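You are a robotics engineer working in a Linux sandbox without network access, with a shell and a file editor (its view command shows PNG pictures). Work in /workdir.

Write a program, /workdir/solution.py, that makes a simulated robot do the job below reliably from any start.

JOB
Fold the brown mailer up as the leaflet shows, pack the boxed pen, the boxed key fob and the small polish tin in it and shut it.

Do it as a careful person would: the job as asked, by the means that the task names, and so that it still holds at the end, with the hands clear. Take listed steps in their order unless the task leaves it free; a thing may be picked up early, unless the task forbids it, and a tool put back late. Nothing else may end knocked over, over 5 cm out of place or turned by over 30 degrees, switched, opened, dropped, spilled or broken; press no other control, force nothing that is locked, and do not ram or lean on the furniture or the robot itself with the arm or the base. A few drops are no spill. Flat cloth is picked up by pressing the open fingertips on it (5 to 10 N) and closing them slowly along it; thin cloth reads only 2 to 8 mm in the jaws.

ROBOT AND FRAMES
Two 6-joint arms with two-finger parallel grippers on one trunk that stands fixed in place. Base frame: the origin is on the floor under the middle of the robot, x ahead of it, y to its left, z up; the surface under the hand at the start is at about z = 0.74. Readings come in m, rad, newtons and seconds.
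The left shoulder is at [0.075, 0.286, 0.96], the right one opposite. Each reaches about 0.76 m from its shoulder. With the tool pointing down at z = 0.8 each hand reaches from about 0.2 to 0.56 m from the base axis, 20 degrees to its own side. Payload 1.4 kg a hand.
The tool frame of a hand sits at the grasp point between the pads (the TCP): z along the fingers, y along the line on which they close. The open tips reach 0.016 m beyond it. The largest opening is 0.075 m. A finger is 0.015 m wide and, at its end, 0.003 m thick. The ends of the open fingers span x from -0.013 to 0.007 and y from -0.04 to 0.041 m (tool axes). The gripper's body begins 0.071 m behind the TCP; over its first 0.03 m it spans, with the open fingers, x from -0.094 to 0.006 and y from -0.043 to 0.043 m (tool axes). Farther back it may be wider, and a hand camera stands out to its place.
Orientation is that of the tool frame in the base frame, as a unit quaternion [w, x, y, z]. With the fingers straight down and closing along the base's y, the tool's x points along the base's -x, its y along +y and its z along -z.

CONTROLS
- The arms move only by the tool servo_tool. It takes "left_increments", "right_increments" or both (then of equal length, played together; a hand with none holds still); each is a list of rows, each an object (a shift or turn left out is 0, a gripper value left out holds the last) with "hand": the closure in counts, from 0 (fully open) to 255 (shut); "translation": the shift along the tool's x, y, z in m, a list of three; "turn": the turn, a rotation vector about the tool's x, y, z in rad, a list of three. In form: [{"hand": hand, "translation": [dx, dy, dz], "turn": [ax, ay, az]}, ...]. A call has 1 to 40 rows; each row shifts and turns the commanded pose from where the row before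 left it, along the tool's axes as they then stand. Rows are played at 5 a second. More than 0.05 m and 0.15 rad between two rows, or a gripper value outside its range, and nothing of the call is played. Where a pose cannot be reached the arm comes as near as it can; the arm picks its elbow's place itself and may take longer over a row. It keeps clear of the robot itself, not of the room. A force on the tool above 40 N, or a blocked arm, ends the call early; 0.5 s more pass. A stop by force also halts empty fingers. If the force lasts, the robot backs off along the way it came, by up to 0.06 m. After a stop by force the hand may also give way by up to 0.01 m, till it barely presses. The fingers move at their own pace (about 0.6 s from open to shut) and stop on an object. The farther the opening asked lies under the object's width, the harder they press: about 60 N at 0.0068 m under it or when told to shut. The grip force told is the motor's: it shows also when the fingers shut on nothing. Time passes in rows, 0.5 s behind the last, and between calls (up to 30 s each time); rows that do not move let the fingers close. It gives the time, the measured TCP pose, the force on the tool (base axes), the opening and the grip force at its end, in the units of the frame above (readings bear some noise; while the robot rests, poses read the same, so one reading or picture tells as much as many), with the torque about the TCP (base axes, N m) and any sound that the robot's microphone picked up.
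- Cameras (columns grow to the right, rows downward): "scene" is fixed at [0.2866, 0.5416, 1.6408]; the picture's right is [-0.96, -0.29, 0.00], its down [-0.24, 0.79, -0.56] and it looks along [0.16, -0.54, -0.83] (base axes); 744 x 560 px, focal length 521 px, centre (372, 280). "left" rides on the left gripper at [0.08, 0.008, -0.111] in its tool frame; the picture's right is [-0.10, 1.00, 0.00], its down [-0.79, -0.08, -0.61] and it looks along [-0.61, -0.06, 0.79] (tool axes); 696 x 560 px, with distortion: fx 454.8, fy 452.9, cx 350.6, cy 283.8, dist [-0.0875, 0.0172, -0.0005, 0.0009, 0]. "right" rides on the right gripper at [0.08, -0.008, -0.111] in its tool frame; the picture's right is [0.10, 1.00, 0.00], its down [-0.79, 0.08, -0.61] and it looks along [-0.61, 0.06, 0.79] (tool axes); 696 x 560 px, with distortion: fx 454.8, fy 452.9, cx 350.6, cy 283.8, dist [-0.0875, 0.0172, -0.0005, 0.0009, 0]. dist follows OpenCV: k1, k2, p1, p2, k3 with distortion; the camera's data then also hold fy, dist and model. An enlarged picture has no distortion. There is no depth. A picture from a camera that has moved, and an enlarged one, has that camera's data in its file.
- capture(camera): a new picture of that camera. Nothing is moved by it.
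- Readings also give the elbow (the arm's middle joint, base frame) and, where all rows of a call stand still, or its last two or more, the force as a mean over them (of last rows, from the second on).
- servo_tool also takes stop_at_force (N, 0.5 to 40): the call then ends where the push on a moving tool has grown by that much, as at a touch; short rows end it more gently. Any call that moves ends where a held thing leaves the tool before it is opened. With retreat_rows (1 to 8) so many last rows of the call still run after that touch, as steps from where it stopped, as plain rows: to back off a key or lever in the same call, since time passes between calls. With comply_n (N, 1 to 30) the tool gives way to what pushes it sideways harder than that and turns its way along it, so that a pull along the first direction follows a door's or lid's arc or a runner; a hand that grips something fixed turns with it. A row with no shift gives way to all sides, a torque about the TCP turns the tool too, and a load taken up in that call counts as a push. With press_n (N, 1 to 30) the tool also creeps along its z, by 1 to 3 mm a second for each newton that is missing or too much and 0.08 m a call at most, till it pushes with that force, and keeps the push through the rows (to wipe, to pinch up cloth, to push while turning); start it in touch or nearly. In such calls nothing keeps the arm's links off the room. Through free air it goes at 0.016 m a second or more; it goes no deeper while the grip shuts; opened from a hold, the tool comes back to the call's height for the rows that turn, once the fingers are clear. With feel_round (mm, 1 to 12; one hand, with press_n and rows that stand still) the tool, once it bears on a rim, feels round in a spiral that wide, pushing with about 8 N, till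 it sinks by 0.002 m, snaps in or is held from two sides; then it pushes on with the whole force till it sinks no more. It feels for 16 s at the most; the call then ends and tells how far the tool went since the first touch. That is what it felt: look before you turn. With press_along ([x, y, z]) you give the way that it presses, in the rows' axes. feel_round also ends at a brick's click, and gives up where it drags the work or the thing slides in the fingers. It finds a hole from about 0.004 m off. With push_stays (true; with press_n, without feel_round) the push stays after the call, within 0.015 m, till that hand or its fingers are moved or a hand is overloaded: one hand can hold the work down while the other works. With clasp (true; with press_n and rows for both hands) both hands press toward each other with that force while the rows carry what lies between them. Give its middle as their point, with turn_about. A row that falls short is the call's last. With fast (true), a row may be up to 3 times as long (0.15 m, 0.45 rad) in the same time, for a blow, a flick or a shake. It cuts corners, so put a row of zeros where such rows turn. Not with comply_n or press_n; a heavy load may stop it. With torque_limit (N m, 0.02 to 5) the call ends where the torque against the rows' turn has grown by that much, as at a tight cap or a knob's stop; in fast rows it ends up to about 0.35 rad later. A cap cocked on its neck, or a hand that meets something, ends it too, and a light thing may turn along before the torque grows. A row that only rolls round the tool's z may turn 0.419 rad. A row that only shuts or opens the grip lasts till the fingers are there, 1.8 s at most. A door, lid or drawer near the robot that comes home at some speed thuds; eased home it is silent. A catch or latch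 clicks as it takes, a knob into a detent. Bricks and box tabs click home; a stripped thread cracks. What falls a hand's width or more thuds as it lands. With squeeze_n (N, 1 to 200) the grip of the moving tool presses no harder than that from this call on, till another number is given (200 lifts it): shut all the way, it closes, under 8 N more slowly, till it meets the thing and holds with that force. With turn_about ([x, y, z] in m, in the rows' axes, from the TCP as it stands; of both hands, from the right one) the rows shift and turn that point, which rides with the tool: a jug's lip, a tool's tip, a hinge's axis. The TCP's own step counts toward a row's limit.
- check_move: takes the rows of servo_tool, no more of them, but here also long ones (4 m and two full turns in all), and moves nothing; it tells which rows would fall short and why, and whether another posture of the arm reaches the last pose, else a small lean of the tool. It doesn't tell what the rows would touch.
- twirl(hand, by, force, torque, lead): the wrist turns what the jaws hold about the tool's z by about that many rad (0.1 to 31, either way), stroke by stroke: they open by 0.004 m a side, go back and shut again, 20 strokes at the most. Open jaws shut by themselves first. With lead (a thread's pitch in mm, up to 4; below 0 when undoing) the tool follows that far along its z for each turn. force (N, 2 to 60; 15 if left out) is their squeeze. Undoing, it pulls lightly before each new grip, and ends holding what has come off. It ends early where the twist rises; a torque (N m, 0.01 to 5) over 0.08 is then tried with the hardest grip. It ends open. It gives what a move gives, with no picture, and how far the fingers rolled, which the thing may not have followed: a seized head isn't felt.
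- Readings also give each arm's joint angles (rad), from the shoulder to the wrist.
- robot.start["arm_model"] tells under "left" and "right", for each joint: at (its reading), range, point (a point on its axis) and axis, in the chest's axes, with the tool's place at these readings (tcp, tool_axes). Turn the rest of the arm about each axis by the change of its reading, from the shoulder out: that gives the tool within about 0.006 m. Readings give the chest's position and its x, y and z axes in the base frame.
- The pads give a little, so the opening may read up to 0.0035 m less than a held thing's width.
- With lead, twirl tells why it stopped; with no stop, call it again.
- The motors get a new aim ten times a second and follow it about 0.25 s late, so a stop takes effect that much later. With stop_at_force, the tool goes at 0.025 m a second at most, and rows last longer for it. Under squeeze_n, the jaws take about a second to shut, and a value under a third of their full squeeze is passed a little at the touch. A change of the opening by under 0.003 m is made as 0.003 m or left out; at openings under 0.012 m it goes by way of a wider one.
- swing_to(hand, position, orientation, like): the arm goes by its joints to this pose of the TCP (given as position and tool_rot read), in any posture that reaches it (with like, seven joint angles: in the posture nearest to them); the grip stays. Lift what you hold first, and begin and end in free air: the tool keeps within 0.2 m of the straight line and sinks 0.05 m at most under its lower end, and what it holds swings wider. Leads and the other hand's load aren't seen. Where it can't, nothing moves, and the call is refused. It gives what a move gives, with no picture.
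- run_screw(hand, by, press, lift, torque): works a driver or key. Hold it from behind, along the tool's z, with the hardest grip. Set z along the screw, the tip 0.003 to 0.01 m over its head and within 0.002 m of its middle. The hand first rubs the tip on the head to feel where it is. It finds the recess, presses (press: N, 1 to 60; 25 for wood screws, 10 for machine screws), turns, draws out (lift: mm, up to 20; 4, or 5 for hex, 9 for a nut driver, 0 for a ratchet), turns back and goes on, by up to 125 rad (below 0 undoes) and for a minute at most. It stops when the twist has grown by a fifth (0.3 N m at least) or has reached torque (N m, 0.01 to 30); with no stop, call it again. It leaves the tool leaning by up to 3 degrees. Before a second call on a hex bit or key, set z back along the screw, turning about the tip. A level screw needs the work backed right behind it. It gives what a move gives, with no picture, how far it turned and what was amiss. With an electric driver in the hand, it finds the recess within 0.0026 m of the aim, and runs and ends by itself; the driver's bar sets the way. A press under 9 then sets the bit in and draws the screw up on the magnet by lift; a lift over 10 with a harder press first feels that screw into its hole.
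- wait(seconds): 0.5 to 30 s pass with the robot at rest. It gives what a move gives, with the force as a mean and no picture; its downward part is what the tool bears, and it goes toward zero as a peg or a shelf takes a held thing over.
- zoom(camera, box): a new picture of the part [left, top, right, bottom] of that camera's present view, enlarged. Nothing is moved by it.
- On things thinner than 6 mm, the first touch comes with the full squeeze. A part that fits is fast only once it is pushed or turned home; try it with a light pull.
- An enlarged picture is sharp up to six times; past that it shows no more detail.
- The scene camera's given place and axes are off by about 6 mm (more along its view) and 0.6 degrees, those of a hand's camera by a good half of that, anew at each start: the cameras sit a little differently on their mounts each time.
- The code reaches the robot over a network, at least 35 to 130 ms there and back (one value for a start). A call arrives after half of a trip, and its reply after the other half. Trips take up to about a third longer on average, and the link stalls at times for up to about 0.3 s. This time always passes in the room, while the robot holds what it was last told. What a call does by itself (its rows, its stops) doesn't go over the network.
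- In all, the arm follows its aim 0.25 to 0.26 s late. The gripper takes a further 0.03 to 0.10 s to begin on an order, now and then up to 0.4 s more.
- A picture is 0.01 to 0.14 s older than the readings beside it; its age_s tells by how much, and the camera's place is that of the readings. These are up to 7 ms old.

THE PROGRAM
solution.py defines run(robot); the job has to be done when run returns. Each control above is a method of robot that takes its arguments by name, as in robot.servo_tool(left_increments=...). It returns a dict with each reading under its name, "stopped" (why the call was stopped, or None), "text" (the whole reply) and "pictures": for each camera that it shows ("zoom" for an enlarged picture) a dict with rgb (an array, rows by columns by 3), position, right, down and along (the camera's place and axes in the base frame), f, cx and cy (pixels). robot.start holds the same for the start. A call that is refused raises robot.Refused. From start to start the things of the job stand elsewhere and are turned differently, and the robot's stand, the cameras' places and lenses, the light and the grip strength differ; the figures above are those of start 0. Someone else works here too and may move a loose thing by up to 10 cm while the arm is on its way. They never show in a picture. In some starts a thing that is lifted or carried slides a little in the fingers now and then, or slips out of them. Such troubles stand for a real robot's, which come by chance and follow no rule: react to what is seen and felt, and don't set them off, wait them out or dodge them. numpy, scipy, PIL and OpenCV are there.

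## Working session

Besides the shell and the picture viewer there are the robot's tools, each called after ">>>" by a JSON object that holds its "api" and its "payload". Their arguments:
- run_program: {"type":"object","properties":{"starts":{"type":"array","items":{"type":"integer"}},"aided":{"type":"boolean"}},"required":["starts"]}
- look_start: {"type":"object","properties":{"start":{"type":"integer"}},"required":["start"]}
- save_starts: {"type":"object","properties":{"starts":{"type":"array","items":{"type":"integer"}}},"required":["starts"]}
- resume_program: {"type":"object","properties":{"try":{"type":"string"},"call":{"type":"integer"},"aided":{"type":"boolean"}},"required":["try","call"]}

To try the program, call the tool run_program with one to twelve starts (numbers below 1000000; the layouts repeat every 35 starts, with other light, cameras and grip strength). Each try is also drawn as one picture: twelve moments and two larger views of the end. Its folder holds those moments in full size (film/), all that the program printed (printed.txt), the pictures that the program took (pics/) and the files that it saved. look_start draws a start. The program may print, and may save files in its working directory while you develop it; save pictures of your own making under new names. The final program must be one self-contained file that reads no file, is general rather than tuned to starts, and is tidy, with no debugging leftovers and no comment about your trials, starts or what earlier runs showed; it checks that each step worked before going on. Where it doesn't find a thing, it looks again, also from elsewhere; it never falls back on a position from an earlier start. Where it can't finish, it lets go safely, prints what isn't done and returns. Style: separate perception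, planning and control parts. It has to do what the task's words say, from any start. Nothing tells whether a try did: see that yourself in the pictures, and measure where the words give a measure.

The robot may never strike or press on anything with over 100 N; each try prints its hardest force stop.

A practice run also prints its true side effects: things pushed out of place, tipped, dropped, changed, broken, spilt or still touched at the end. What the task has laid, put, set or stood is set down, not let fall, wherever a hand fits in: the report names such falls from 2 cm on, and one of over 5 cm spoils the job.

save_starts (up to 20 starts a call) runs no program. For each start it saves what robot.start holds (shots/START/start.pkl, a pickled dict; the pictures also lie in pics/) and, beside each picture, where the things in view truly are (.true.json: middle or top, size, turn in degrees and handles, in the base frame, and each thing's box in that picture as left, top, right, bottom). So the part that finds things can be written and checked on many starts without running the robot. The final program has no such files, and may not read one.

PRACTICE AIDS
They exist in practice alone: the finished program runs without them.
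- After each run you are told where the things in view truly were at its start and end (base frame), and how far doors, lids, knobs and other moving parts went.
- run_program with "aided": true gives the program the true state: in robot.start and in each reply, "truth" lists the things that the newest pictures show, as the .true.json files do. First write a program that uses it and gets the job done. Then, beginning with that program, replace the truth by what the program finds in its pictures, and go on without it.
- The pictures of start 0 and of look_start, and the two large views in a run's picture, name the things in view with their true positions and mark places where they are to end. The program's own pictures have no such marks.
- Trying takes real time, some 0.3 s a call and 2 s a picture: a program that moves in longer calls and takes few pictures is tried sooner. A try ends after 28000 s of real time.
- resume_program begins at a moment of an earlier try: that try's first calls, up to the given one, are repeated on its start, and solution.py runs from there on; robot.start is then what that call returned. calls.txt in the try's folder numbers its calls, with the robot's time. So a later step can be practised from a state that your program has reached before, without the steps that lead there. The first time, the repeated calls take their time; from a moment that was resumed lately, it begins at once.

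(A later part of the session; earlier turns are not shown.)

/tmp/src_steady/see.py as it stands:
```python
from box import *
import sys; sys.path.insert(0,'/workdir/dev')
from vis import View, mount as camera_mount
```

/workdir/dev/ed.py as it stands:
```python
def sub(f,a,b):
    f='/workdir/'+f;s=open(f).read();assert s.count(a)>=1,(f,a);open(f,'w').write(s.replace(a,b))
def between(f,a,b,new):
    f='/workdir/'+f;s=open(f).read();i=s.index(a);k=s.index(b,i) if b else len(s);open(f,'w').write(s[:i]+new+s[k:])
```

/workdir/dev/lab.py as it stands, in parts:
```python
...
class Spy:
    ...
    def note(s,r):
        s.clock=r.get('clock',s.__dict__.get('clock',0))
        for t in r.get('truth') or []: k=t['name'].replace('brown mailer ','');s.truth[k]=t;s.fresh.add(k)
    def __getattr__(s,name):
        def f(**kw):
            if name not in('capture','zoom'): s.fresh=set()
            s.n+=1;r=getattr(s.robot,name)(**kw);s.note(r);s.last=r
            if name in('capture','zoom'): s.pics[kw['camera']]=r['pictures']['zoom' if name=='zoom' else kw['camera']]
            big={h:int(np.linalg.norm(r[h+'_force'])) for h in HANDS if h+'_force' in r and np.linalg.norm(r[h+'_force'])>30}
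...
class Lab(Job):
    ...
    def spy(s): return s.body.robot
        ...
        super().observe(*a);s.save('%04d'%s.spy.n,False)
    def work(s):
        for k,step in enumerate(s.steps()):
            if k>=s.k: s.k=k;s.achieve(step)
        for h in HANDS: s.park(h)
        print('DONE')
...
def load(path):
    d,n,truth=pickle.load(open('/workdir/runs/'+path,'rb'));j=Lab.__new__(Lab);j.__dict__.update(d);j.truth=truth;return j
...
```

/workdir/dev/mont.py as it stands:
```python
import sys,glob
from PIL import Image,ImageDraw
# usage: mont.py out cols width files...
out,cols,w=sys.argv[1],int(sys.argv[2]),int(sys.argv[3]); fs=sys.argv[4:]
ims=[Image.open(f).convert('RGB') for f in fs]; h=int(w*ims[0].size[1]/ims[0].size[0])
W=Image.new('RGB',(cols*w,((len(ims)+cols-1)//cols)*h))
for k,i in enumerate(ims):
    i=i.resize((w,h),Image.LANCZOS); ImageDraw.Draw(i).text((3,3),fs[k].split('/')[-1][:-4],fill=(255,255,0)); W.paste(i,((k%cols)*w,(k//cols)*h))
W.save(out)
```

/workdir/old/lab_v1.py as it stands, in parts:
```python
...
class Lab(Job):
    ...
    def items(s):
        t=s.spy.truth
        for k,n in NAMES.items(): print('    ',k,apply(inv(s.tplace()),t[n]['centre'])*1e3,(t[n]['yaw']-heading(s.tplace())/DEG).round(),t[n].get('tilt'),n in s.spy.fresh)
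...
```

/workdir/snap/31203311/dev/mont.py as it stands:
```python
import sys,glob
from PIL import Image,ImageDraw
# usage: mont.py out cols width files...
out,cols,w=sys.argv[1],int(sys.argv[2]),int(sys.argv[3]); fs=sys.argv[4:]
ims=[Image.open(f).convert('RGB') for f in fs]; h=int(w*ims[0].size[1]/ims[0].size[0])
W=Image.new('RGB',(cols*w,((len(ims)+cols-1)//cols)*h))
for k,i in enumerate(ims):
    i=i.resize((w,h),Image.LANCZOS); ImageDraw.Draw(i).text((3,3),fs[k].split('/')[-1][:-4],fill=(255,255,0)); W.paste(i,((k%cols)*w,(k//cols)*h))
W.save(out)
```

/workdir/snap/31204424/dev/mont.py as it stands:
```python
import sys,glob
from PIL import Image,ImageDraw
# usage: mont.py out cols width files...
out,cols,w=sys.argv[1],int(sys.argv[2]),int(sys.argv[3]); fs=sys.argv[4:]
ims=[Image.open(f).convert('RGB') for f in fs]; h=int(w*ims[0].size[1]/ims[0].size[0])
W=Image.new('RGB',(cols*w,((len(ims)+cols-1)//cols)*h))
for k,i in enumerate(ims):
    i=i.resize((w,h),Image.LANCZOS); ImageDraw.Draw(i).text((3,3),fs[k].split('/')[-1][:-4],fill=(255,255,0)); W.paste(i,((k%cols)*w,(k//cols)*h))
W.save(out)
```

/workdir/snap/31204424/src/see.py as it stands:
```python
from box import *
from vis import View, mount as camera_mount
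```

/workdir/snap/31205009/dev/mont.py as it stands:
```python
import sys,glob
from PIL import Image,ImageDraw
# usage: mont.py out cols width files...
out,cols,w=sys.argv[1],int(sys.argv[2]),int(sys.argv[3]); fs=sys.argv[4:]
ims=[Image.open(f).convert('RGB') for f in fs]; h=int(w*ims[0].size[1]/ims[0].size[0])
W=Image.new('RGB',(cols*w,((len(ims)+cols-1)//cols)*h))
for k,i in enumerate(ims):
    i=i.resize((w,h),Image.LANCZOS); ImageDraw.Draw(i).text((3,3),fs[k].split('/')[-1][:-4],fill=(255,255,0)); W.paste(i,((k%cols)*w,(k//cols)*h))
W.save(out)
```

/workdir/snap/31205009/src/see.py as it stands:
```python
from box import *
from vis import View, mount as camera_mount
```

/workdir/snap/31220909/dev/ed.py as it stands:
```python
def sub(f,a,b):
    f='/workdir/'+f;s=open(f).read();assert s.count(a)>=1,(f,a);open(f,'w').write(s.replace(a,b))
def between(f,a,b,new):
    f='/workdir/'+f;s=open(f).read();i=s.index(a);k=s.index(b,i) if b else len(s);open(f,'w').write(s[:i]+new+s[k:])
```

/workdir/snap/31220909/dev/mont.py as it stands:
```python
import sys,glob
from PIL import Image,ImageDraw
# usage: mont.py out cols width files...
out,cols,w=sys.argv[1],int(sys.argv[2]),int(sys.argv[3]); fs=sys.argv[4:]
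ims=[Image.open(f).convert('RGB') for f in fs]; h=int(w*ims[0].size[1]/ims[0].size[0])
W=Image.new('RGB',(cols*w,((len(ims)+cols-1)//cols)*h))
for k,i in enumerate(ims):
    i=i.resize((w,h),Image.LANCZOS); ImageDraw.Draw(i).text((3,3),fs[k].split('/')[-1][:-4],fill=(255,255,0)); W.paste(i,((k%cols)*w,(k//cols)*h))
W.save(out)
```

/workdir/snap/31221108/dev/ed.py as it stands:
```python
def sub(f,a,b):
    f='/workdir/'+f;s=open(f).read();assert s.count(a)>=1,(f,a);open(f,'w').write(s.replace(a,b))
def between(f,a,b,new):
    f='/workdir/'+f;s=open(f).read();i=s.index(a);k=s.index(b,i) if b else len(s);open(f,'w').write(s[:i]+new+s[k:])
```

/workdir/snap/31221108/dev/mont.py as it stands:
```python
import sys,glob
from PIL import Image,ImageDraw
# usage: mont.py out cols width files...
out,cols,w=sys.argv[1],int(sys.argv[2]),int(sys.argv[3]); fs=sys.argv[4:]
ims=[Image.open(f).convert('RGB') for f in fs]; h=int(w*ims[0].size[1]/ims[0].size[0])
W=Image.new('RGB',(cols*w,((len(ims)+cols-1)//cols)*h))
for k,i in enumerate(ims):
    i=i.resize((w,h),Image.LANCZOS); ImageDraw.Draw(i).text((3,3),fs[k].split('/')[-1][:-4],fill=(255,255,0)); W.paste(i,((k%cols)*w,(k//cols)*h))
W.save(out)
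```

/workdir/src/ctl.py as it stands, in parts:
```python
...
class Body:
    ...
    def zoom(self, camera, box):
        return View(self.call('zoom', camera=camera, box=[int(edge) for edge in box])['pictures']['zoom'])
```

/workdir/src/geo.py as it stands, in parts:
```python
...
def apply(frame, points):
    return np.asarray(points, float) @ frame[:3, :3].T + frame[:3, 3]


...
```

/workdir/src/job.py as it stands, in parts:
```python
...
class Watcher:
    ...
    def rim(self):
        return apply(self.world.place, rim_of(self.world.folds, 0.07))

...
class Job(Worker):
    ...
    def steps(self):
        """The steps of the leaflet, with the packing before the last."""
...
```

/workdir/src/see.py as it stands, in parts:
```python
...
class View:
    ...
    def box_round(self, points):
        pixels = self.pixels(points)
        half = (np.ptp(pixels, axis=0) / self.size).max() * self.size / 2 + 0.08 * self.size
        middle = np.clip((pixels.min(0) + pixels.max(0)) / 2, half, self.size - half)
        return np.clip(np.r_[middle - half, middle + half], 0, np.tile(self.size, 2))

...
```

```bash
cd /workdir && python3 -c "
import sys,pickle;sys.path.insert(0,'dev')
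from lab import *
r=pickle.load(open('runs/092_start11/looks/0208_look.pkl','rb'))
for k,v in list(r['truth'].items())[:5]: print(k,v)
print(list(r['truth']))
"; python3 dev/mont.py /tmp/m.png 2 700 runs/092_start11/pics/{176,180,206}_zoom.png runs/092_start11/pics/207_left.png; ls runs/092_start11/pics | grep -E '^(17|18|20)'|grep png
```

```text
brown mailer {'name': 'brown mailer', 'centre': [0.418, 0.27, 0.742], 'size': [0.206, 0.123, 0.003], 'yaw': -75.0, 'tilt': 0, 'foot_top_z': [0.74, 0.743]}
boxed key fob {'name': 'boxed key fob', 'centre': [0.392, -0.099, 0.766], 'size': [0.036, 0.07, 0.016], 'yaw': 66.0, 'tilt': 0, 'foot_top_z': [0.758, 0.774]}
right lid wing {'name': 'brown mailer right lid wing', 'centre': [0.616, 0.199, 0.81], 'handles': [[0.633, 0.175, 0.816]], 'moves': 'turns', 'axis': [-0.83, -0.21, -0.52], 'pivot': [0.608, 0.225, 0.809], 'now': 0.0, 'shut_open': [90.0, 0.0]}
inside {'name': 'brown mailer inside', 'top': [0.422, 0.271, 0.743], 'size': [0.162, 0.096], 'yaw': -75.0}
right front ear {'name': 'brown mailer right front ear', 'centre': [0.362, 0.127, 0.763], 'handles': [[0.373, 0.11, 0.771]], 'moves': 'turns', 'axis': [-0.93, -0.24, 0.28], 'pivot': [0.35, 0.149, 0.751], 'now': 26.6, 'shut_open': [90.0, 0.0]}
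['brown mailer', 'boxed key fob', 'right lid wing', 'inside', 'right front ear', 'front wall', 'right wall top', 'back wall', 'boxed pen', 'small polish tin', 'right outer wall', 'right back ear', 'order board', 'lid', 'right inner wall', 'left front ear']
181_zoom.png
182_left.png
183_right.png
187_zoom.png
188_right.pngTraceback (most recent call last):
  File "/workdir/dev/mont.py", line 5, in <module>
    ims=[Image.open(f).convert('RGB') for f in fs]; h=int(w*ims[0].size[1]/ims[0].size[0])
         ~~~~~~~~~~^^^
    fp = builtins.open(filename, "rb")
FileNotFoundError: [Errno 2] No such file or directory: 'runs/092_start11/pics/176_zoom.png'
```

View /tmp/m.png

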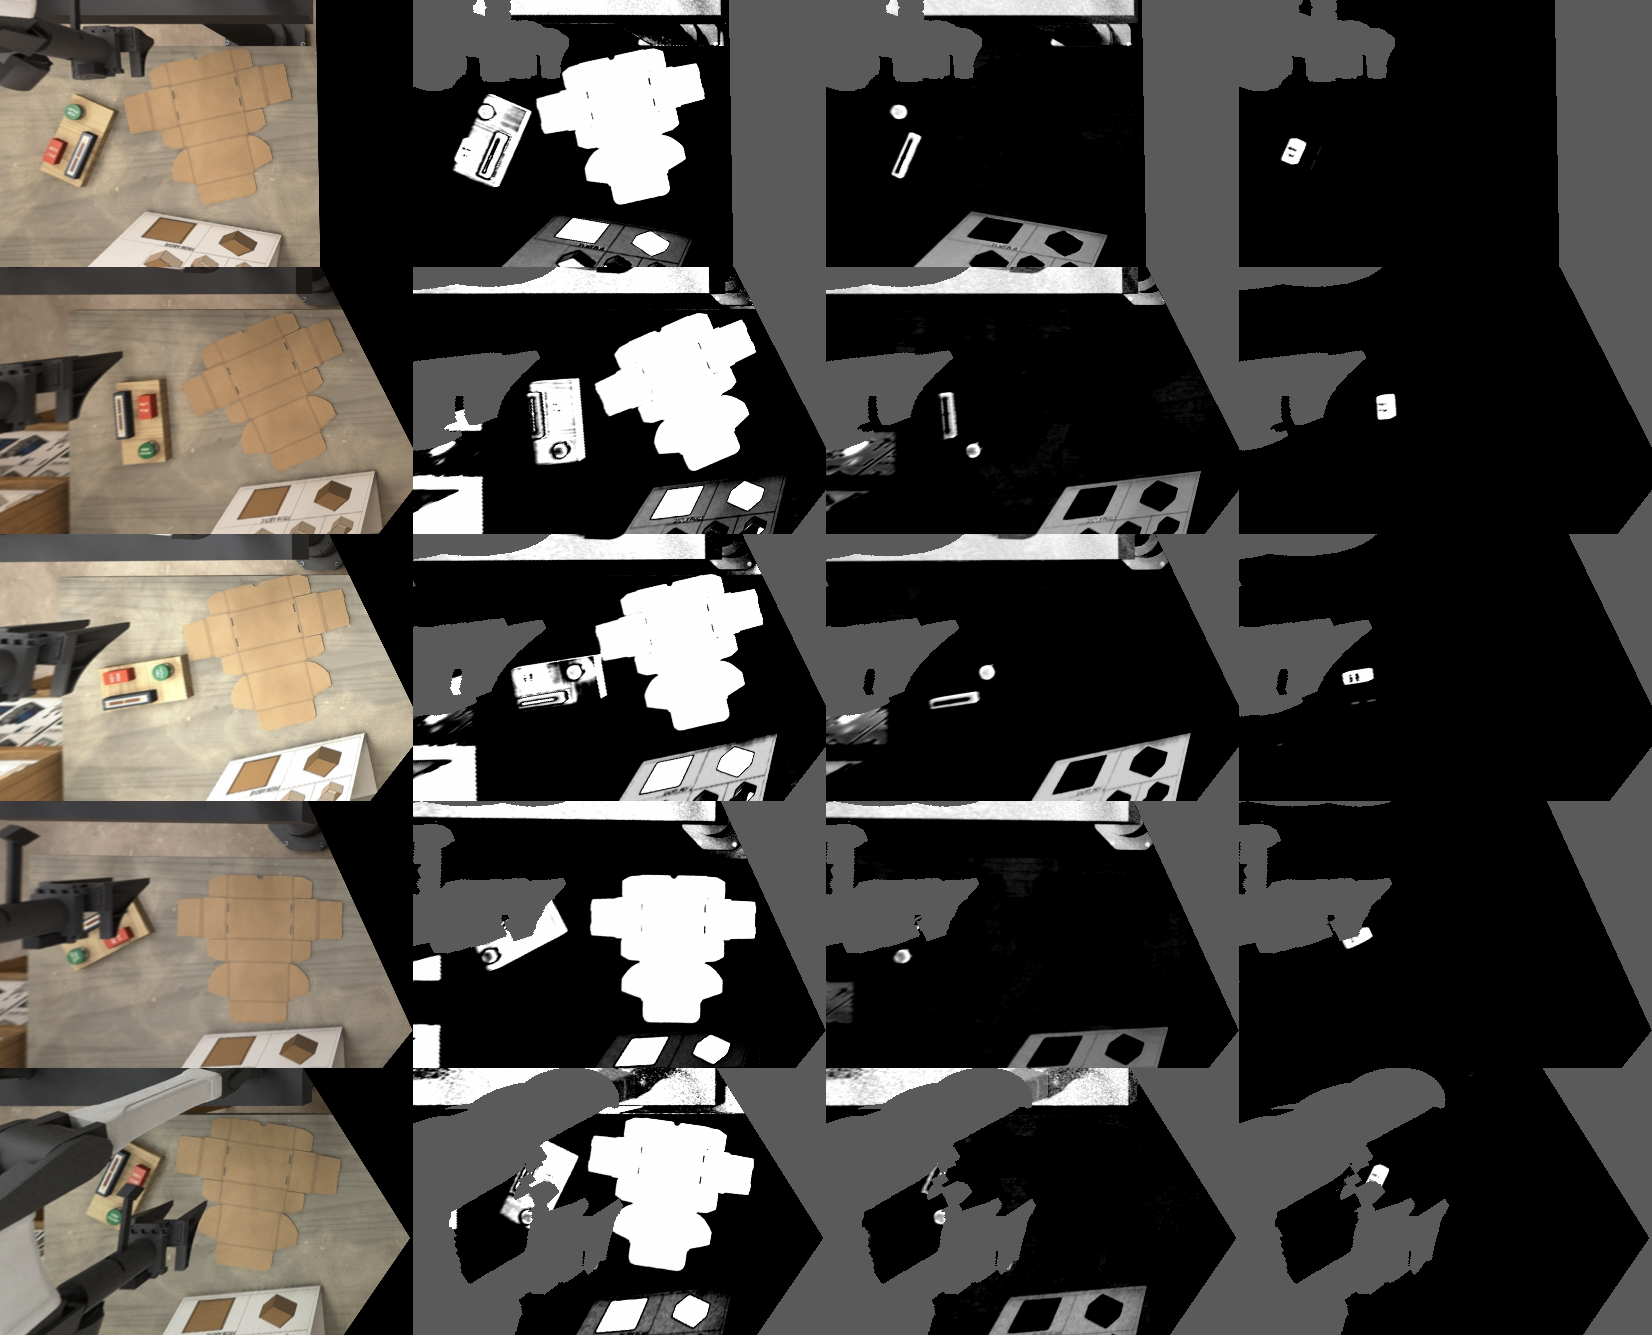

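```bash
cd /workdir && python3 - <<'E'
import sys;sys.path.insert(0,'dev')
from ed import *
sub('dev/lab.py',"""        for t in r.get('truth') or []: k=""","""        for t in r.get('truth') or []:
            o=s.truth.get(t['name'])
            if o and 'tilt' in t and 'centre' in t and t['name'].split()[0] in('brown','boxed','small','order'):
                d=(np.array(t['centre'])-o['centre'])*1e3;a=t['yaw']-o['yaw']
                if np.abs(d).max()>3.5 or abs(a)>2.5: print('   moved',s.n,t['name'].split()[-1],d,'yaw%+.0f tilt%.0f'%(a,t['tilt']))
        for t in r.get('truth') or []: k=""")
sub('dev/lab.py',"""            big={h:""","""            if name=='servo_tool' and s.__dict__.get('film'):
                os.makedirs('mine',exist_ok=True);z=s.robot.zoom(camera='scene',box=s.film);s.n+=1;cv2.imwrite('mine/%04d.jpg'%s.n,z['pictures']['zoom']['rgb'][...,::-1])
            big={h:""")
sub('dev/lab.py',"""    def work(s):
        for k,step in enumerate(s.steps()):
            if k>=s.k:""","""    def film(s,pad=.03):
        s.spy.film=[int(e) for e in s.scene.box_round(apply(inv(s.scene_fix),np.r_[s.rim()+pad,s.rim()-pad]))]
    def work(s,last=99):
        for k,step in enumerate(s.steps()):
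            if k>last: return
            if k>=s.k:""")
E
./snap.sh "    j=restore(robot,'092_start9/ck/0096.pkl');j.film();j.work(1)"
```

```text
ok /workdir/snap/31224827
```

>>> {"api": "resume_program", "payload": {"try": "runs/092_start9", "call": 96, "aided": true}}

```text
start 9: the program ran to its end; ended at 286 s after 57 calls; force stops 1, the hardest at 40 N; side effects: none; picture: runs/093_start9/film.png
truly, at the start (base frame, m): brown mailer middle [0.389, 0.125, 0.741], turned -63.0 degrees; boxed pen middle [0.5, -0.327, 0.766], turned 58.0 degrees; brown mailer inside top [0.392, 0.127, 0.743], turned -63.0 degrees; boxed key fob middle [0.523, -0.254, 0.766], turned 58.0 degrees; small polish tin middle [0.629, -0.329, 0.766], turned 58.0 degrees; brown mailer front wall middle [0.303, 0.081, 0.741], turned to 0.0 degrees (shut 90.0, open 0.0); brown mailer left front ear middle [0.245, 0.195, 0.741], turned to -0.0 degrees (shut 90.0, open 0.0); brown mailer right front ear middle [0.362, -0.032, 0.741], turned to -0.0 degrees (shut 90.0, open 0.0); brown mailer left outer wall middle [0.325, 0.249, 0.741], turned to 0.0 degrees (shut 90.0, open 0.0); brown mailer right outer wall middle [0.452, 0.002, 0.741], turned to 0.0 degrees (shut 90.0, open 0.0); brown mailer left wall top middle [0.307, 0.283, 0.741], turned to 0.0 degrees (shut 90.0, open 0.0); brown mailer right wall top middle [0.47, -0.033, 0.741], turned to 0.0 degrees (shut 90.0, open 0.0); brown mailer back wall middle [0.475, 0.17, 0.741], turned to -0.0 degrees (shut 90.0, open 0.0); brown mailer left inner wall middle [0.29, 0.317, 0.741], turned to 0.0 degrees (shut 90.0, open 0.0); brown mailer left back ear middle [0.415, 0.282, 0.741], turned to 0.0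 degrees (shut 90.0, open 0.0); brown mailer right inner wall middle [0.488, -0.067, 0.741], turned to 0.0 degrees (shut 90.0, open 0.0)
truly, at the end (base frame, m): brown mailer middle [0.445, 0.159, 0.741], turned -67.0 degrees; boxed pen middle [0.5, -0.327, 0.766], turned 58.0 degrees; brown mailer inside top [0.449, 0.161, 0.743], turned -67.0 degrees; boxed key fob middle [0.523, -0.254, 0.766], turned 58.0 degrees; small polish tin middle [0.629, -0.329, 0.766], turned 58.0 degrees; brown mailer left front ear middle [0.308, 0.239, 0.752], turned to -0.0 degrees (shut 90.0, open 0.0); brown mailer left outer wall middle [0.39, 0.287, 0.742], turned to 0.0 degrees (shut 90.0, open 0.0); brown mailer left wall top middle [0.375, 0.323, 0.742], turned to -0.0 degrees (shut 90.0, open 0.0); brown mailer left inner wall middle [0.36, 0.358, 0.742], turned to -0.0 degrees (shut 90.0, open 0.0); brown mailer left back ear middle [0.478, 0.312, 0.76], turned to -0.0 degrees (shut 90.0, open 0.0); brown mailer front wall middle [0.358, 0.122, 0.752], turned to 18.1 degrees (shut 90.0, open 0.0); brown mailer left lid wing middle [0.556, 0.336, 0.812], turned to 1.3 degrees (shut 90.0, open 0.0); brown mailer back wall middle [0.529, 0.195, 0.761], turned to 32.3 degrees (shut 90.0, open 0.0); brown mailer right front ear middle [0.409, 0.005, 0.752], turned to 0.0 degrees (shut 90.0, open 0.0); brown mailer lid middle [0.603, 0.227, 0.812], turned to 0.0 degrees (shut 90.0, open 0.0); brown mailer right outer wall middle [0.5, 0.031, 0.742], turned to 0.2 degrees (shut 90.0, open 0.0)
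truly, parts that move: brown mailer front wall turns from 90 (shut) to 0 (open) degrees: 0 at the start, 0 to 36.9 on the way, 18.1 at the end; brown mailer left front ear turns from 90 (shut) to 0 (open) degrees: -0 at the start, -0 to -0 on the way, -0 at the end; brown mailer right front ear turns from 90 (shut) to 0 (open) degrees: -0 at the start, -0 to -0 on the way, 0 at the end; brown mailer left outer wall turns from 90 (shut) to 0 (open) degrees: 0 at the start, 0 to 0 on the way, 0 at the end; brown mailer right outer wall turns from 90 (shut) to 0 (open) degrees: 0 at the start, 0 to 0.7 on the way, 0.2 at the end; brown mailer left wall top turns from 90 (shut) to 0 (open) degrees: 0 at the start, 0 to 0 on the way, -0 at the end; brown mailer right wall top turns from 90 (shut) to 0 (open) degrees: 0 at the start, 0 to 0 on the way, -0 at the end; brown mailer back wall turns from 90 (shut) to 0 (open) degrees: -0 at the start, -0 to 86.7 on the way, 32.3 at the end
```

```bash
cd /workdir; cut -c1-170 runs/093_start9/log.txt; ls runs/093_start9/mine | tr '\n' ' '
```

```text
/workdir/runs/093_start9 Thu Dec 31 22:50:57 2026
PLAN lift the front wall 1.21
    Rock left 18 z [ 1.8 -5.8 -8. ] x [-5.6  6.1 -5.7] spot [160.  20.   3.] f0.71
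    Prop right 42 z [ 5.7  0.  -8.2] x [ -0. -10.  -0.] spot [-131.5  -75.     0. ] f0.00
    Press left 0 z [-1.9 -3.8 -9.1] x [-2.   9.2 -3.4] spot [ 10. -80.   3.] f0.00
  confirm 102 235s sh0.95 n391 d1
  in 110 241s [1.9 0.3 2.4] F[ 0.4 -0.6 -0.9] k1.0 BW34
   moved 111 mailer [ 4.  2. 21.] yaw+0 tilt20
  stage 18 112 242s [-0.9  1.4  0.4] F[-0.1  0.1  0.4] k1.0 BW33
   moved 113 mailer [ 9. 33. 14.] yaw-6 tilt34
   moved 115 mailer [16.  5.  0.] yaw+4 tilt35
  under 118 251s [-0.6  0.1  0.4] F[ 0.4 -0.1  0.1] k1.0 BW34
  off 122 255s [ 1.2  0.  -0.9] F[-0.8  0.6  0.7] k1.5 BW34
   moved 125 mailer [ -1.  -4. -11.] yaw+0 tilt23
   moved 127 mailer [20. -7. -9.] yaw-2 tilt14
   moved 131 mailer [  2.   2. -13.] yaw+0 tilt1
   !! 132 stopped stopped in row 3 (left hand): the force on the tool passed its limit at 40 N (the readings are from after the stop); the commanded pose is now the measu
  TROUBLE stopped in row 3 (left hand): the force on the tool passed its limit at 40 N (the readings are from after the stop); the commanded pose is now the measured one 
   moved 139 mailer [5. 2. 6.] yaw+0 tilt6
   moved 145 mailer [-1.  0. -7.] yaw+0 tilt0
LOOK 153 285s sh0.92 n792 d76 (0.442 0.153 23.1) r0 FW17 BW34 L-3 LFE2 LWT-2 RBE-2 RLWg-2 RWT-2 RIW2 | true  | real 64 cpu 7
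real 64 cpu 7
0098.jpg 0100.jpg 0104.jpg 0106.jpg 0108.jpg 0110.jpg 0112.jpg 0114.jpg 0116.jpg 0118.jpg 0120.jpg 0122.jpg 0124.jpg 0126.jpg 0128.jpg 0130.jpg 0132.jpg 0136.jpg 0138.jpg 0140.jpg 0142.jpg 0144.jpg 0146.jpg 0148.jpg 0150.jpg 
```

```bash
cd /workdir && python3 dev/mont.py /tmp/m.png 3 520 runs/093_start9/mine/01{10,12,14,16,26,28}.jpg
```

```text
(no output)
```

View /tmp/m.png

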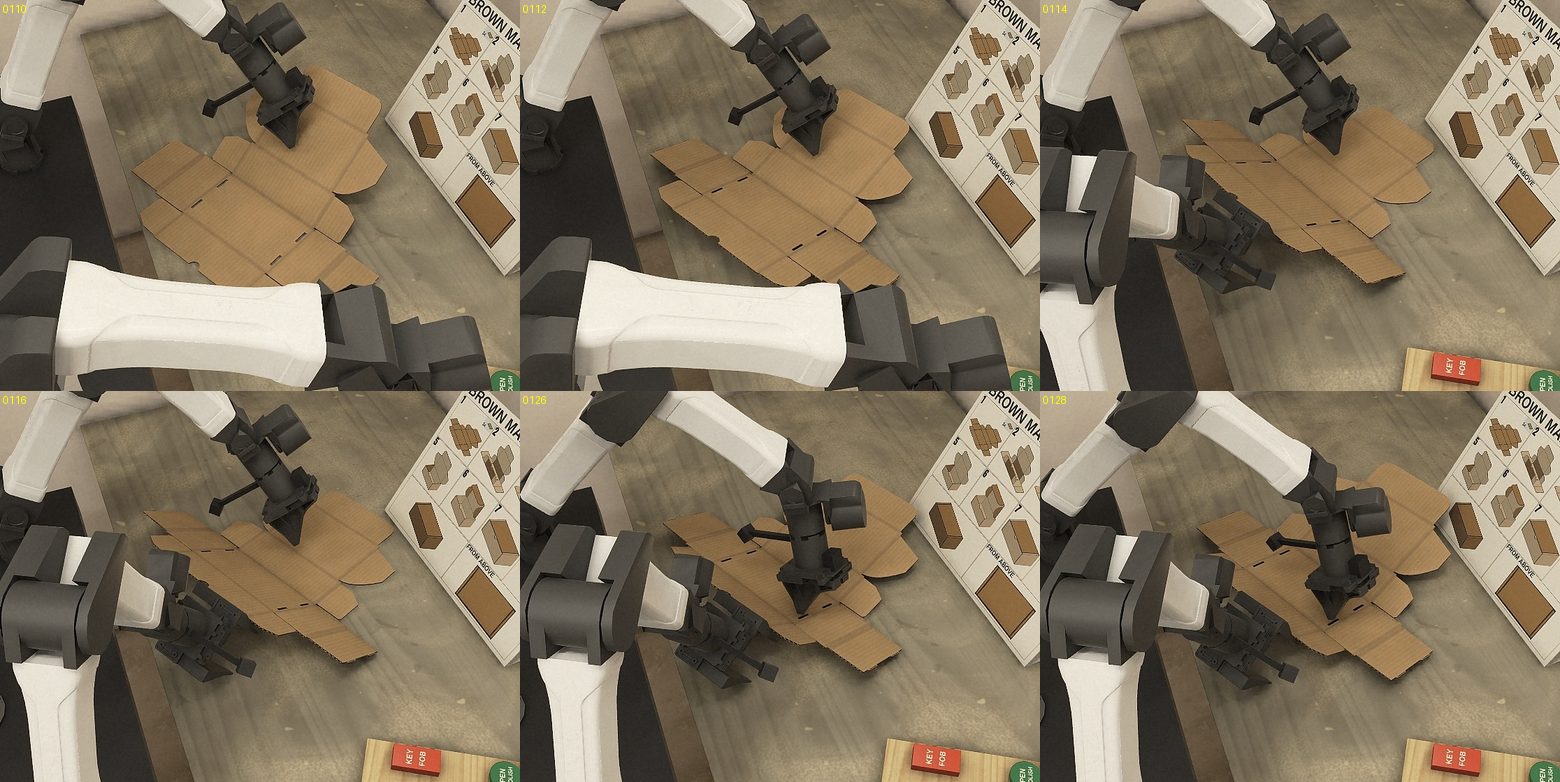

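```bash
cd /workdir && cat src/see.py | sed -n 1,250p
```

```text
from plan import *
# ======================================================================================================================
# Perception: pictures
# ======================================================================================================================

WARMER = np.array([0.125, 0.16])
FINGERTIP = np.array([0.0068, 0.0388, 0.0145])


def blurred(image, sigma):
    return cv2.GaussianBlur(image.astype(np.float32), (0, 0), sigma)


def sample(image, pixels, border=0):
    flat = np.asarray(pixels, np.float32).reshape(-1, pixels.shape[-2], 2)
    values = cv2.remap(image, flat, None, cv2.INTER_LINEAR, borderValue=border)
    return values.reshape(pixels.shape[:-1] + image.shape[2:])


def square(size):
    return np.ones((size, size), np.uint8)


class View:
    """A picture without distortion, and the pose of its camera."""

    def __init__(self, picture):
        self.pose = pose(axes(picture['along'], picture['right']), picture['position'])
        self.focal = np.array([picture['f'], picture.get('fy', picture['f'])])
        self.centre = np.array([picture['cx'], picture['cy']]) - 0.5
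        rgb = np.ascontiguousarray(picture['rgb'])
        if np.any(picture.get('dist')):
            matrix = np.c_[np.eye(3, 2) * self.focal, np.r_[self.centre, 1]]
            rgb = cv2.undistort(rgb, matrix, np.asarray(picture['dist'], float))
        self.size, self.rgb = np.array(rgb.shape[1::-1]), blurred(rgb, 0.8)
        self.logs = np.log(self.rgb + 6)
        self.chroma, self.arms = -np.diff(self.logs), []

    def local(self, points):
        return (points - self.pose[:3, 3]) @ self.pose[:3, :3]

    def pixels(self, points):
        local = self.local(points)
        return local[..., :2] / np.maximum(local[..., 2:], 0.01) * self.focal + self.centre

    def box_round(self, points):
        pixels = self.pixels(points)
        half = (np.ptp(pixels, axis=0) / self.size).max() * self.size / 2 + 0.08 * self.size
        middle = np.clip((pixels.min(0) + pixels.max(0)) / 2, half, self.size - half)
        return np.clip(np.r_[middle - half, middle + half], 0, np.tile(self.size, 2))

    def tints(self, place):
        """Samples of the card's colour in this camera, from the flat blank."""
        spots = np.column_stack(grid(np.linspace(-0.1, 0.26, 25), np.linspace(-0.08, 0.08, 12), [CARD]))
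        pixels = self.pixels(apply(place, spots))
        return sample(self.chroma, pixels)[sample(self.rgb, pixels)[:, 0] > 95]

    def prepare(self, tint):
        """Work out the maps for the fits. Warmth is 0 on card and -1 on the table; hue grows from red to green."""
        warmth, hue = np.array([WARMER, WARMER[::-1] * [-1, 1]]) / (WARMER @ WARMER)
        self.warmth, self.hue = (((self.chroma - tint) @ way).astype(np.float32) for way in (warmth, hue))
        self.near_arm = near = np.zeros(self.warmth.shape, np.uint8)
        for spheres in self.arms:
            for pixel, depth, radius in zip(self.pixels(spheres), self.local(spheres)[:, 2], RADII):
                if depth > 0.03:
                    cv2.circle(near, pixel.round().astype(int).tolist(), int(self.focal[0] * (1.3 * radius + 0.008) / depth), 1, -1)
        smooth, red = blurred(self.warmth, 1.5), self.rgb[..., 0]
        robot = (smooth < -1.25) & ((near > 0) | (red < 100)) | (red < 65) & (smooth < -0.5) | (red < 25)
        robot = cv2.morphologyEx(cv2.morphologyEx(robot.astype(np.uint8), cv2.MORPH_OPEN, square(7)), cv2.MORPH_CLOSE, square(7))
        self.open = 1 - cv2.dilate(cv2.copyMakeBorder(robot[2:-2, 2:-2], 2, 2, 2, 2, cv2.BORDER_CONSTANT, value=1), square(9))
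        self.open = self.open.astype(np.float32)
        self.card = np.clip(np.minimum(3 * self.warmth + 1.5, 4 - 8 * np.abs(blurred(self.hue, 1))), -1, 1)
        channels = np.dstack([self.logs[..., 1], 0.35 * self.warmth])
        across, down = (cv2.Sobel(channels, cv2.CV_32F, *order) / 8 for order in ((1, 0), (0, 1)))
        self.tensor = blurred(np.dstack([(across * across).sum(2), 2 * (across * down).sum(2), (down * down).sum(2)]), 1)
        return self

    def contrast(self, pixels, normals):
        """From 0 to 1, how strongly the picture changes across lines with these normals."""
        tensor, (x, y) = sample(self.tensor, pixels), np.moveaxis(normals, -1, 0)
        energy = tensor[..., 0] * x * x + tensor[..., 1] * x * y + tensor[..., 2] * y * y
        return np.sqrt(np.maximum(energy - 0.2 * (tensor[..., 0] + tensor[..., 2]), 0))


def camera_mount(hand):
    """Nominal pose of a hand's camera in its tool frame."""
    return pose(axes([-0.6092, -0.0595 * SIGN[hand], 0.7908], [-0.0975 * SIGN[hand], 0.9952, 0]),
                [0.0805, 0.0078 * SIGN[hand], -0.111])


def find_fingertip(brightness, near, side):
    """The pixel at the very tip of a dark finger that is expected near the given one, or None."""
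    corner = near.round().astype(int) - [70, 40]
    patch, inside = brightness[corner[1]:, corner[0]:][:150, :140], 70 + 30 * side
    finger, ground = np.median(patch[120:145, inside - 5:inside + 5]), np.median(patch[:12])
    labels = cv2.connectedComponents(cv2.morphologyEx(np.uint8(patch < (finger + ground) / 2), cv2.MORPH_OPEN, square(3)))[1]
    rows, columns = np.nonzero(labels == labels[135, inside])
    top, middle = rows[0], int(columns[rows < rows[0] + 3].mean())
    if ground < 1.4 * finger or top < 7 or not 12 < middle < 128:
        return None
    strip = patch[top - 7:top + 9, middle - 11:middle + 12]
    ground, finger = np.median(strip[:5]), strip[12:, 8:15].min()
    cover = np.clip(1.3 * (ground - strip[4:13]) / (ground - finger) - 0.15, 0, 1)
    area = np.r_[0, np.cumsum(cover.sum(1))]
    row = np.interp(12, area, np.arange(len(area))) - 2.8
    weights = cover[max(round(row) + 1, 0):round(row) + 4].sum(0)
    return corner + [middle - 11 + weights @ np.arange(23) / weights.sum(), top - 3 + row] if 25 < area[-1] < 90 else None


def find_mount(views, hand):
    """Pose of a hand's camera in its tool frame, from where its pictures show the open fingertips."""
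    view, nominal, spread = views[0], camera_mount(hand), np.repeat([0.003, 0.005], 3)
    brightness = np.mean([each.rgb.max(2) for each in views], 0)

    def pixels(change):
        local = apply(inv(nominal @ twist(change * spread)), FINGERTIP * [[1, -1, 1], [1, 1, 1]])
        return local[:, :2] / local[:, 2:] * view.focal + view.centre

    tips = [find_fingertip(brightness, near, side) for near, side in zip(pixels(np.zeros(6)), (-1, 1))]
    if any(tip is None for tip in tips):
        return nominal
    change = least_squares(lambda change: np.r_[change, 2 * (pixels(change) - tips).ravel()], np.zeros(6)).x
    return nominal @ twist(change * spread)


# ======================================================================================================================
# Perception: the state of the mailer, as its x and y in mm, its yaw, its rocking and its folds in degrees
# ======================================================================================================================

HINGES = list(PANELS)[1:]
PARTS = ['x', 'y', 'yaw', 'rocking'] + HINGES
SPANS = {'front wall': (-4, 100), 'back wall': (-4, 100), 'lid': (-75, 100), 'flap': (-30, 130), 'ear': (-25, 125),
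         'wing': (-25, 150), 'outer wall': (-4, 96), 'top': (-20, 110), 'inner wall': (-25, 120), 'rocking': (0, 40)}
LIMITS = np.array([next((span for key, span in SPANS.items() if part.endswith(key)), (-1e4, 1e4)) for part in PARTS]).T


def state_of(world):
    level = levelled(world).place
    return np.array([*level[:2, 3] * 1000, heading(level) / DEG, rocking_of(world)] + [world.folds[name] for name in HINGES])


def frames_of(states):
    """Frames of all panels for each of the states."""
    x, y, yaw, rocking, *folds = np.moveaxis(states, -1, 0)
    place = on_table(x / 1000, y / 1000, yaw * DEG) @ about(PANELS['back wall'].hinge, Y, rocking * DEG)
    return np.stack([place @ frame for frame in panel_frames({'floor': 0, **dict(zip(HINGES, folds))}).values()], -3)


class Model:
    """Points along the panels' edges, and a simple polygon for each panel, all halfway through the card."""

    def __init__(self, spacing):
        rows, polygons = [], []
        for k, (name, panel) in enumerate(PANELS.items()):
            for first, last in zip(panel.outline, np.roll(panel.outline, -1, 0)):
                length, (dx, dy) = np.linalg.norm(last - first), unit(last - first)
                count = max(round(length / spacing), 1)
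                for point in first + np.outer(np.arange(count) + 0.5, last - first) / count:
                    beyond = [other for other, each in PANELS.items() if each.parent == name
                              and (each.sides @ np.r_[point + np.array([dy, -dx]) * 0.0008, 1]).max() < 0]
                    crease = panel.parent and abs((point - panel.hinge[:2]) @ panel.outward[:2]) < 1e-4
                    if not beyond:
                        rows.append((k, bool(crease), length / count * 100, *point, CARD / 2, dy, -dx, 0))
            hull = panel.outline[ConvexHull(panel.outline).vertices]
            while len(hull) > 6:
                before, after = np.roll(hull, 1, 0) - hull, np.roll(hull, -1, 0) - hull
                hull = np.delete(hull, np.abs(before[:, 0] * after[:, 1] - before[:, 1] * after[:, 0]).argmin(), 0)
            polygons.append(np.c_[hull, np.full(len(hull), CARD / 2)][np.arange(7) % len(hull)])
        rows, self.polygons = np.array(rows), np.array(polygons)
        self.owner, self.crease, self.length = rows[:, 0].astype(int), rows[:, 1] > 0, rows[:, 2]
        self.points, self.outward = rows[:, 3:6], rows[:, 6:]

    def corners(self, frames):
        return self.polygons @ np.swapaxes(frames[..., :3, :3], -1, -2) + frames[..., None, :3, 3]

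    def edges(self, frames):
        """The points, and at each the directions out of its panel and along the panel's normal."""
        x, y, normal, origin = (frames[..., :3, k].astype(np.float32)[..., self.owner, :] for k in range(4))
        points, outward = self.points.astype(np.float32), self.outward.astype(np.float32)
        return (origin + x * points[:, :1] + y * points[:, 1:2] + normal * points[:, 2:],
                x * outward[:, :1] + y * outward[:, 1:2], normal)

    def visible(self, frames, points, eye):
        """Whether each of the points lies outside the shadows that the panels cast from the eye."""
        corners, normals = self.corners(frames) - eye, frames[..., None, :3, 2]
        distances = (normals * corners[..., :1, :]).sum(-1, keepdims=True)
        sides = np.cross(corners[..., :-1, :], corners[..., 1:, :])
        planes = np.concatenate([unit(sides), normals], -2) * np.sign(distances)
        planes = np.concatenate([planes, np.zeros_like(planes[..., :1]) - 0.0005], -1)
        planes[..., -1, 3] = -np.abs(distances[..., 0, 0]) - 0.002
        rays = np.concatenate([points - eye, np.ones_like(points[..., :1])], -1).astype(np.float32)
        values = planes.astype(np.float32).reshape(len(frames), -1, 4) @ np.swapaxes(rays, -1, -2)
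        return values.reshape(*planes.shape[:-1], -1).min(-2).max(-2) < 0


COARSE, FINE = Model(0.014), Model(0.006)


def direction(shares):
    return np.array([shares.get(part, 0) for part in PARTS], float)


def bends():
    """Ways in which the folds may have changed: each by itself, and pairs that keep the outer panel's slope."""
    ways = [{'back wall': 1, 'lid': -1}, {'back wall': 1, 'rocking': 1}, {'rocking': 1}, {'back wall': 1}, {'lid': 1},
            {'front wall': 1}, {'lid': 1, 'tuck flap': -1}, {'tuck flap': 1}]
    for side in HANDS:
        outer, top, inner = carried(f'{side} outer wall')
        ways += [{outer: 1}, {outer: 1, top: -1}, {top: 1}, {inner: 1}, {outer: 1, inner: -1}]
        ways += [{f'{side} {name}': 1} for name in ('front ear', 'back ear', 'lid wing')]
    return [direction(way) for way in ways]


BENDS, SLIDES = bends(), [direction({part: 1}) for part in ('x', 'y', 'yaw')]


class Fit:
    """Fits the model of the mailer to some views, and corrects their cameras' poses by up to about the given errors."""
    shrink = 3

    def __init__(self, views, errors, guesses):
        self.views, self.errors, self.guesses = views, [np.repeat(error, 3) for error in errors], np.array(guesses)
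        self.cameras, self.maps = [view.pose for view in views], []
        for view in views:
            depth = view.local(np.r_[guesses[0][:2] / 1000, TABLE + 0.04])[2]
            width, height = view.size // self.shrink
            evidence = np.where(view.open > 0, view.card, np.maximum(view.card, 0))[:height * self.shrink, :width * self.shrink]
            evidence = cv2.resize(evidence, (width, height), interpolation=cv2.INTER_AREA)
            self.maps.append(evidence * np.float32(100 * self.shrink * depth / view.focal[0]) ** 2)

    def covering(self, frames):
        """For each state, the area of card that its outline covers in the views less that of other things, in cm²."""
        corners, totals = COARSE.corners(frames), np.zeros(len(frames))
        for view, evidence in zip(self.views, self.maps):
            polygons = (16 * ((view.pixels(corners[..., :6, :]) + 0.5) / self.shrink - 0.5)).round().astype(np.int32)
            moving = np.ptp(polygons, axis=0).any((1, 2))
            still = np.zeros(evidence.shape, np.uint8)
            for polygon in polygons[0, ~moving]:
                cv2.fillPoly(still, [polygon], 1, shift=4)
            for k, some in enumerate(polygons[:, moving]):
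                mask = still.copy()
                for polygon in some:
                    cv2.fillPoly(mask, [polygon], 1, shift=4)
                totals[k] += cv2.mean(evidence, mask)[0] * cv2.countNonZero(mask)
        return totals

    def matching(self, frames):
        """For each state, the length of its edges that show in the views less that of those which should, in cm."""
        points, outward, normals = COARSE.edges(frames)
        along, totals = np.cross(normals, outward), 0
```

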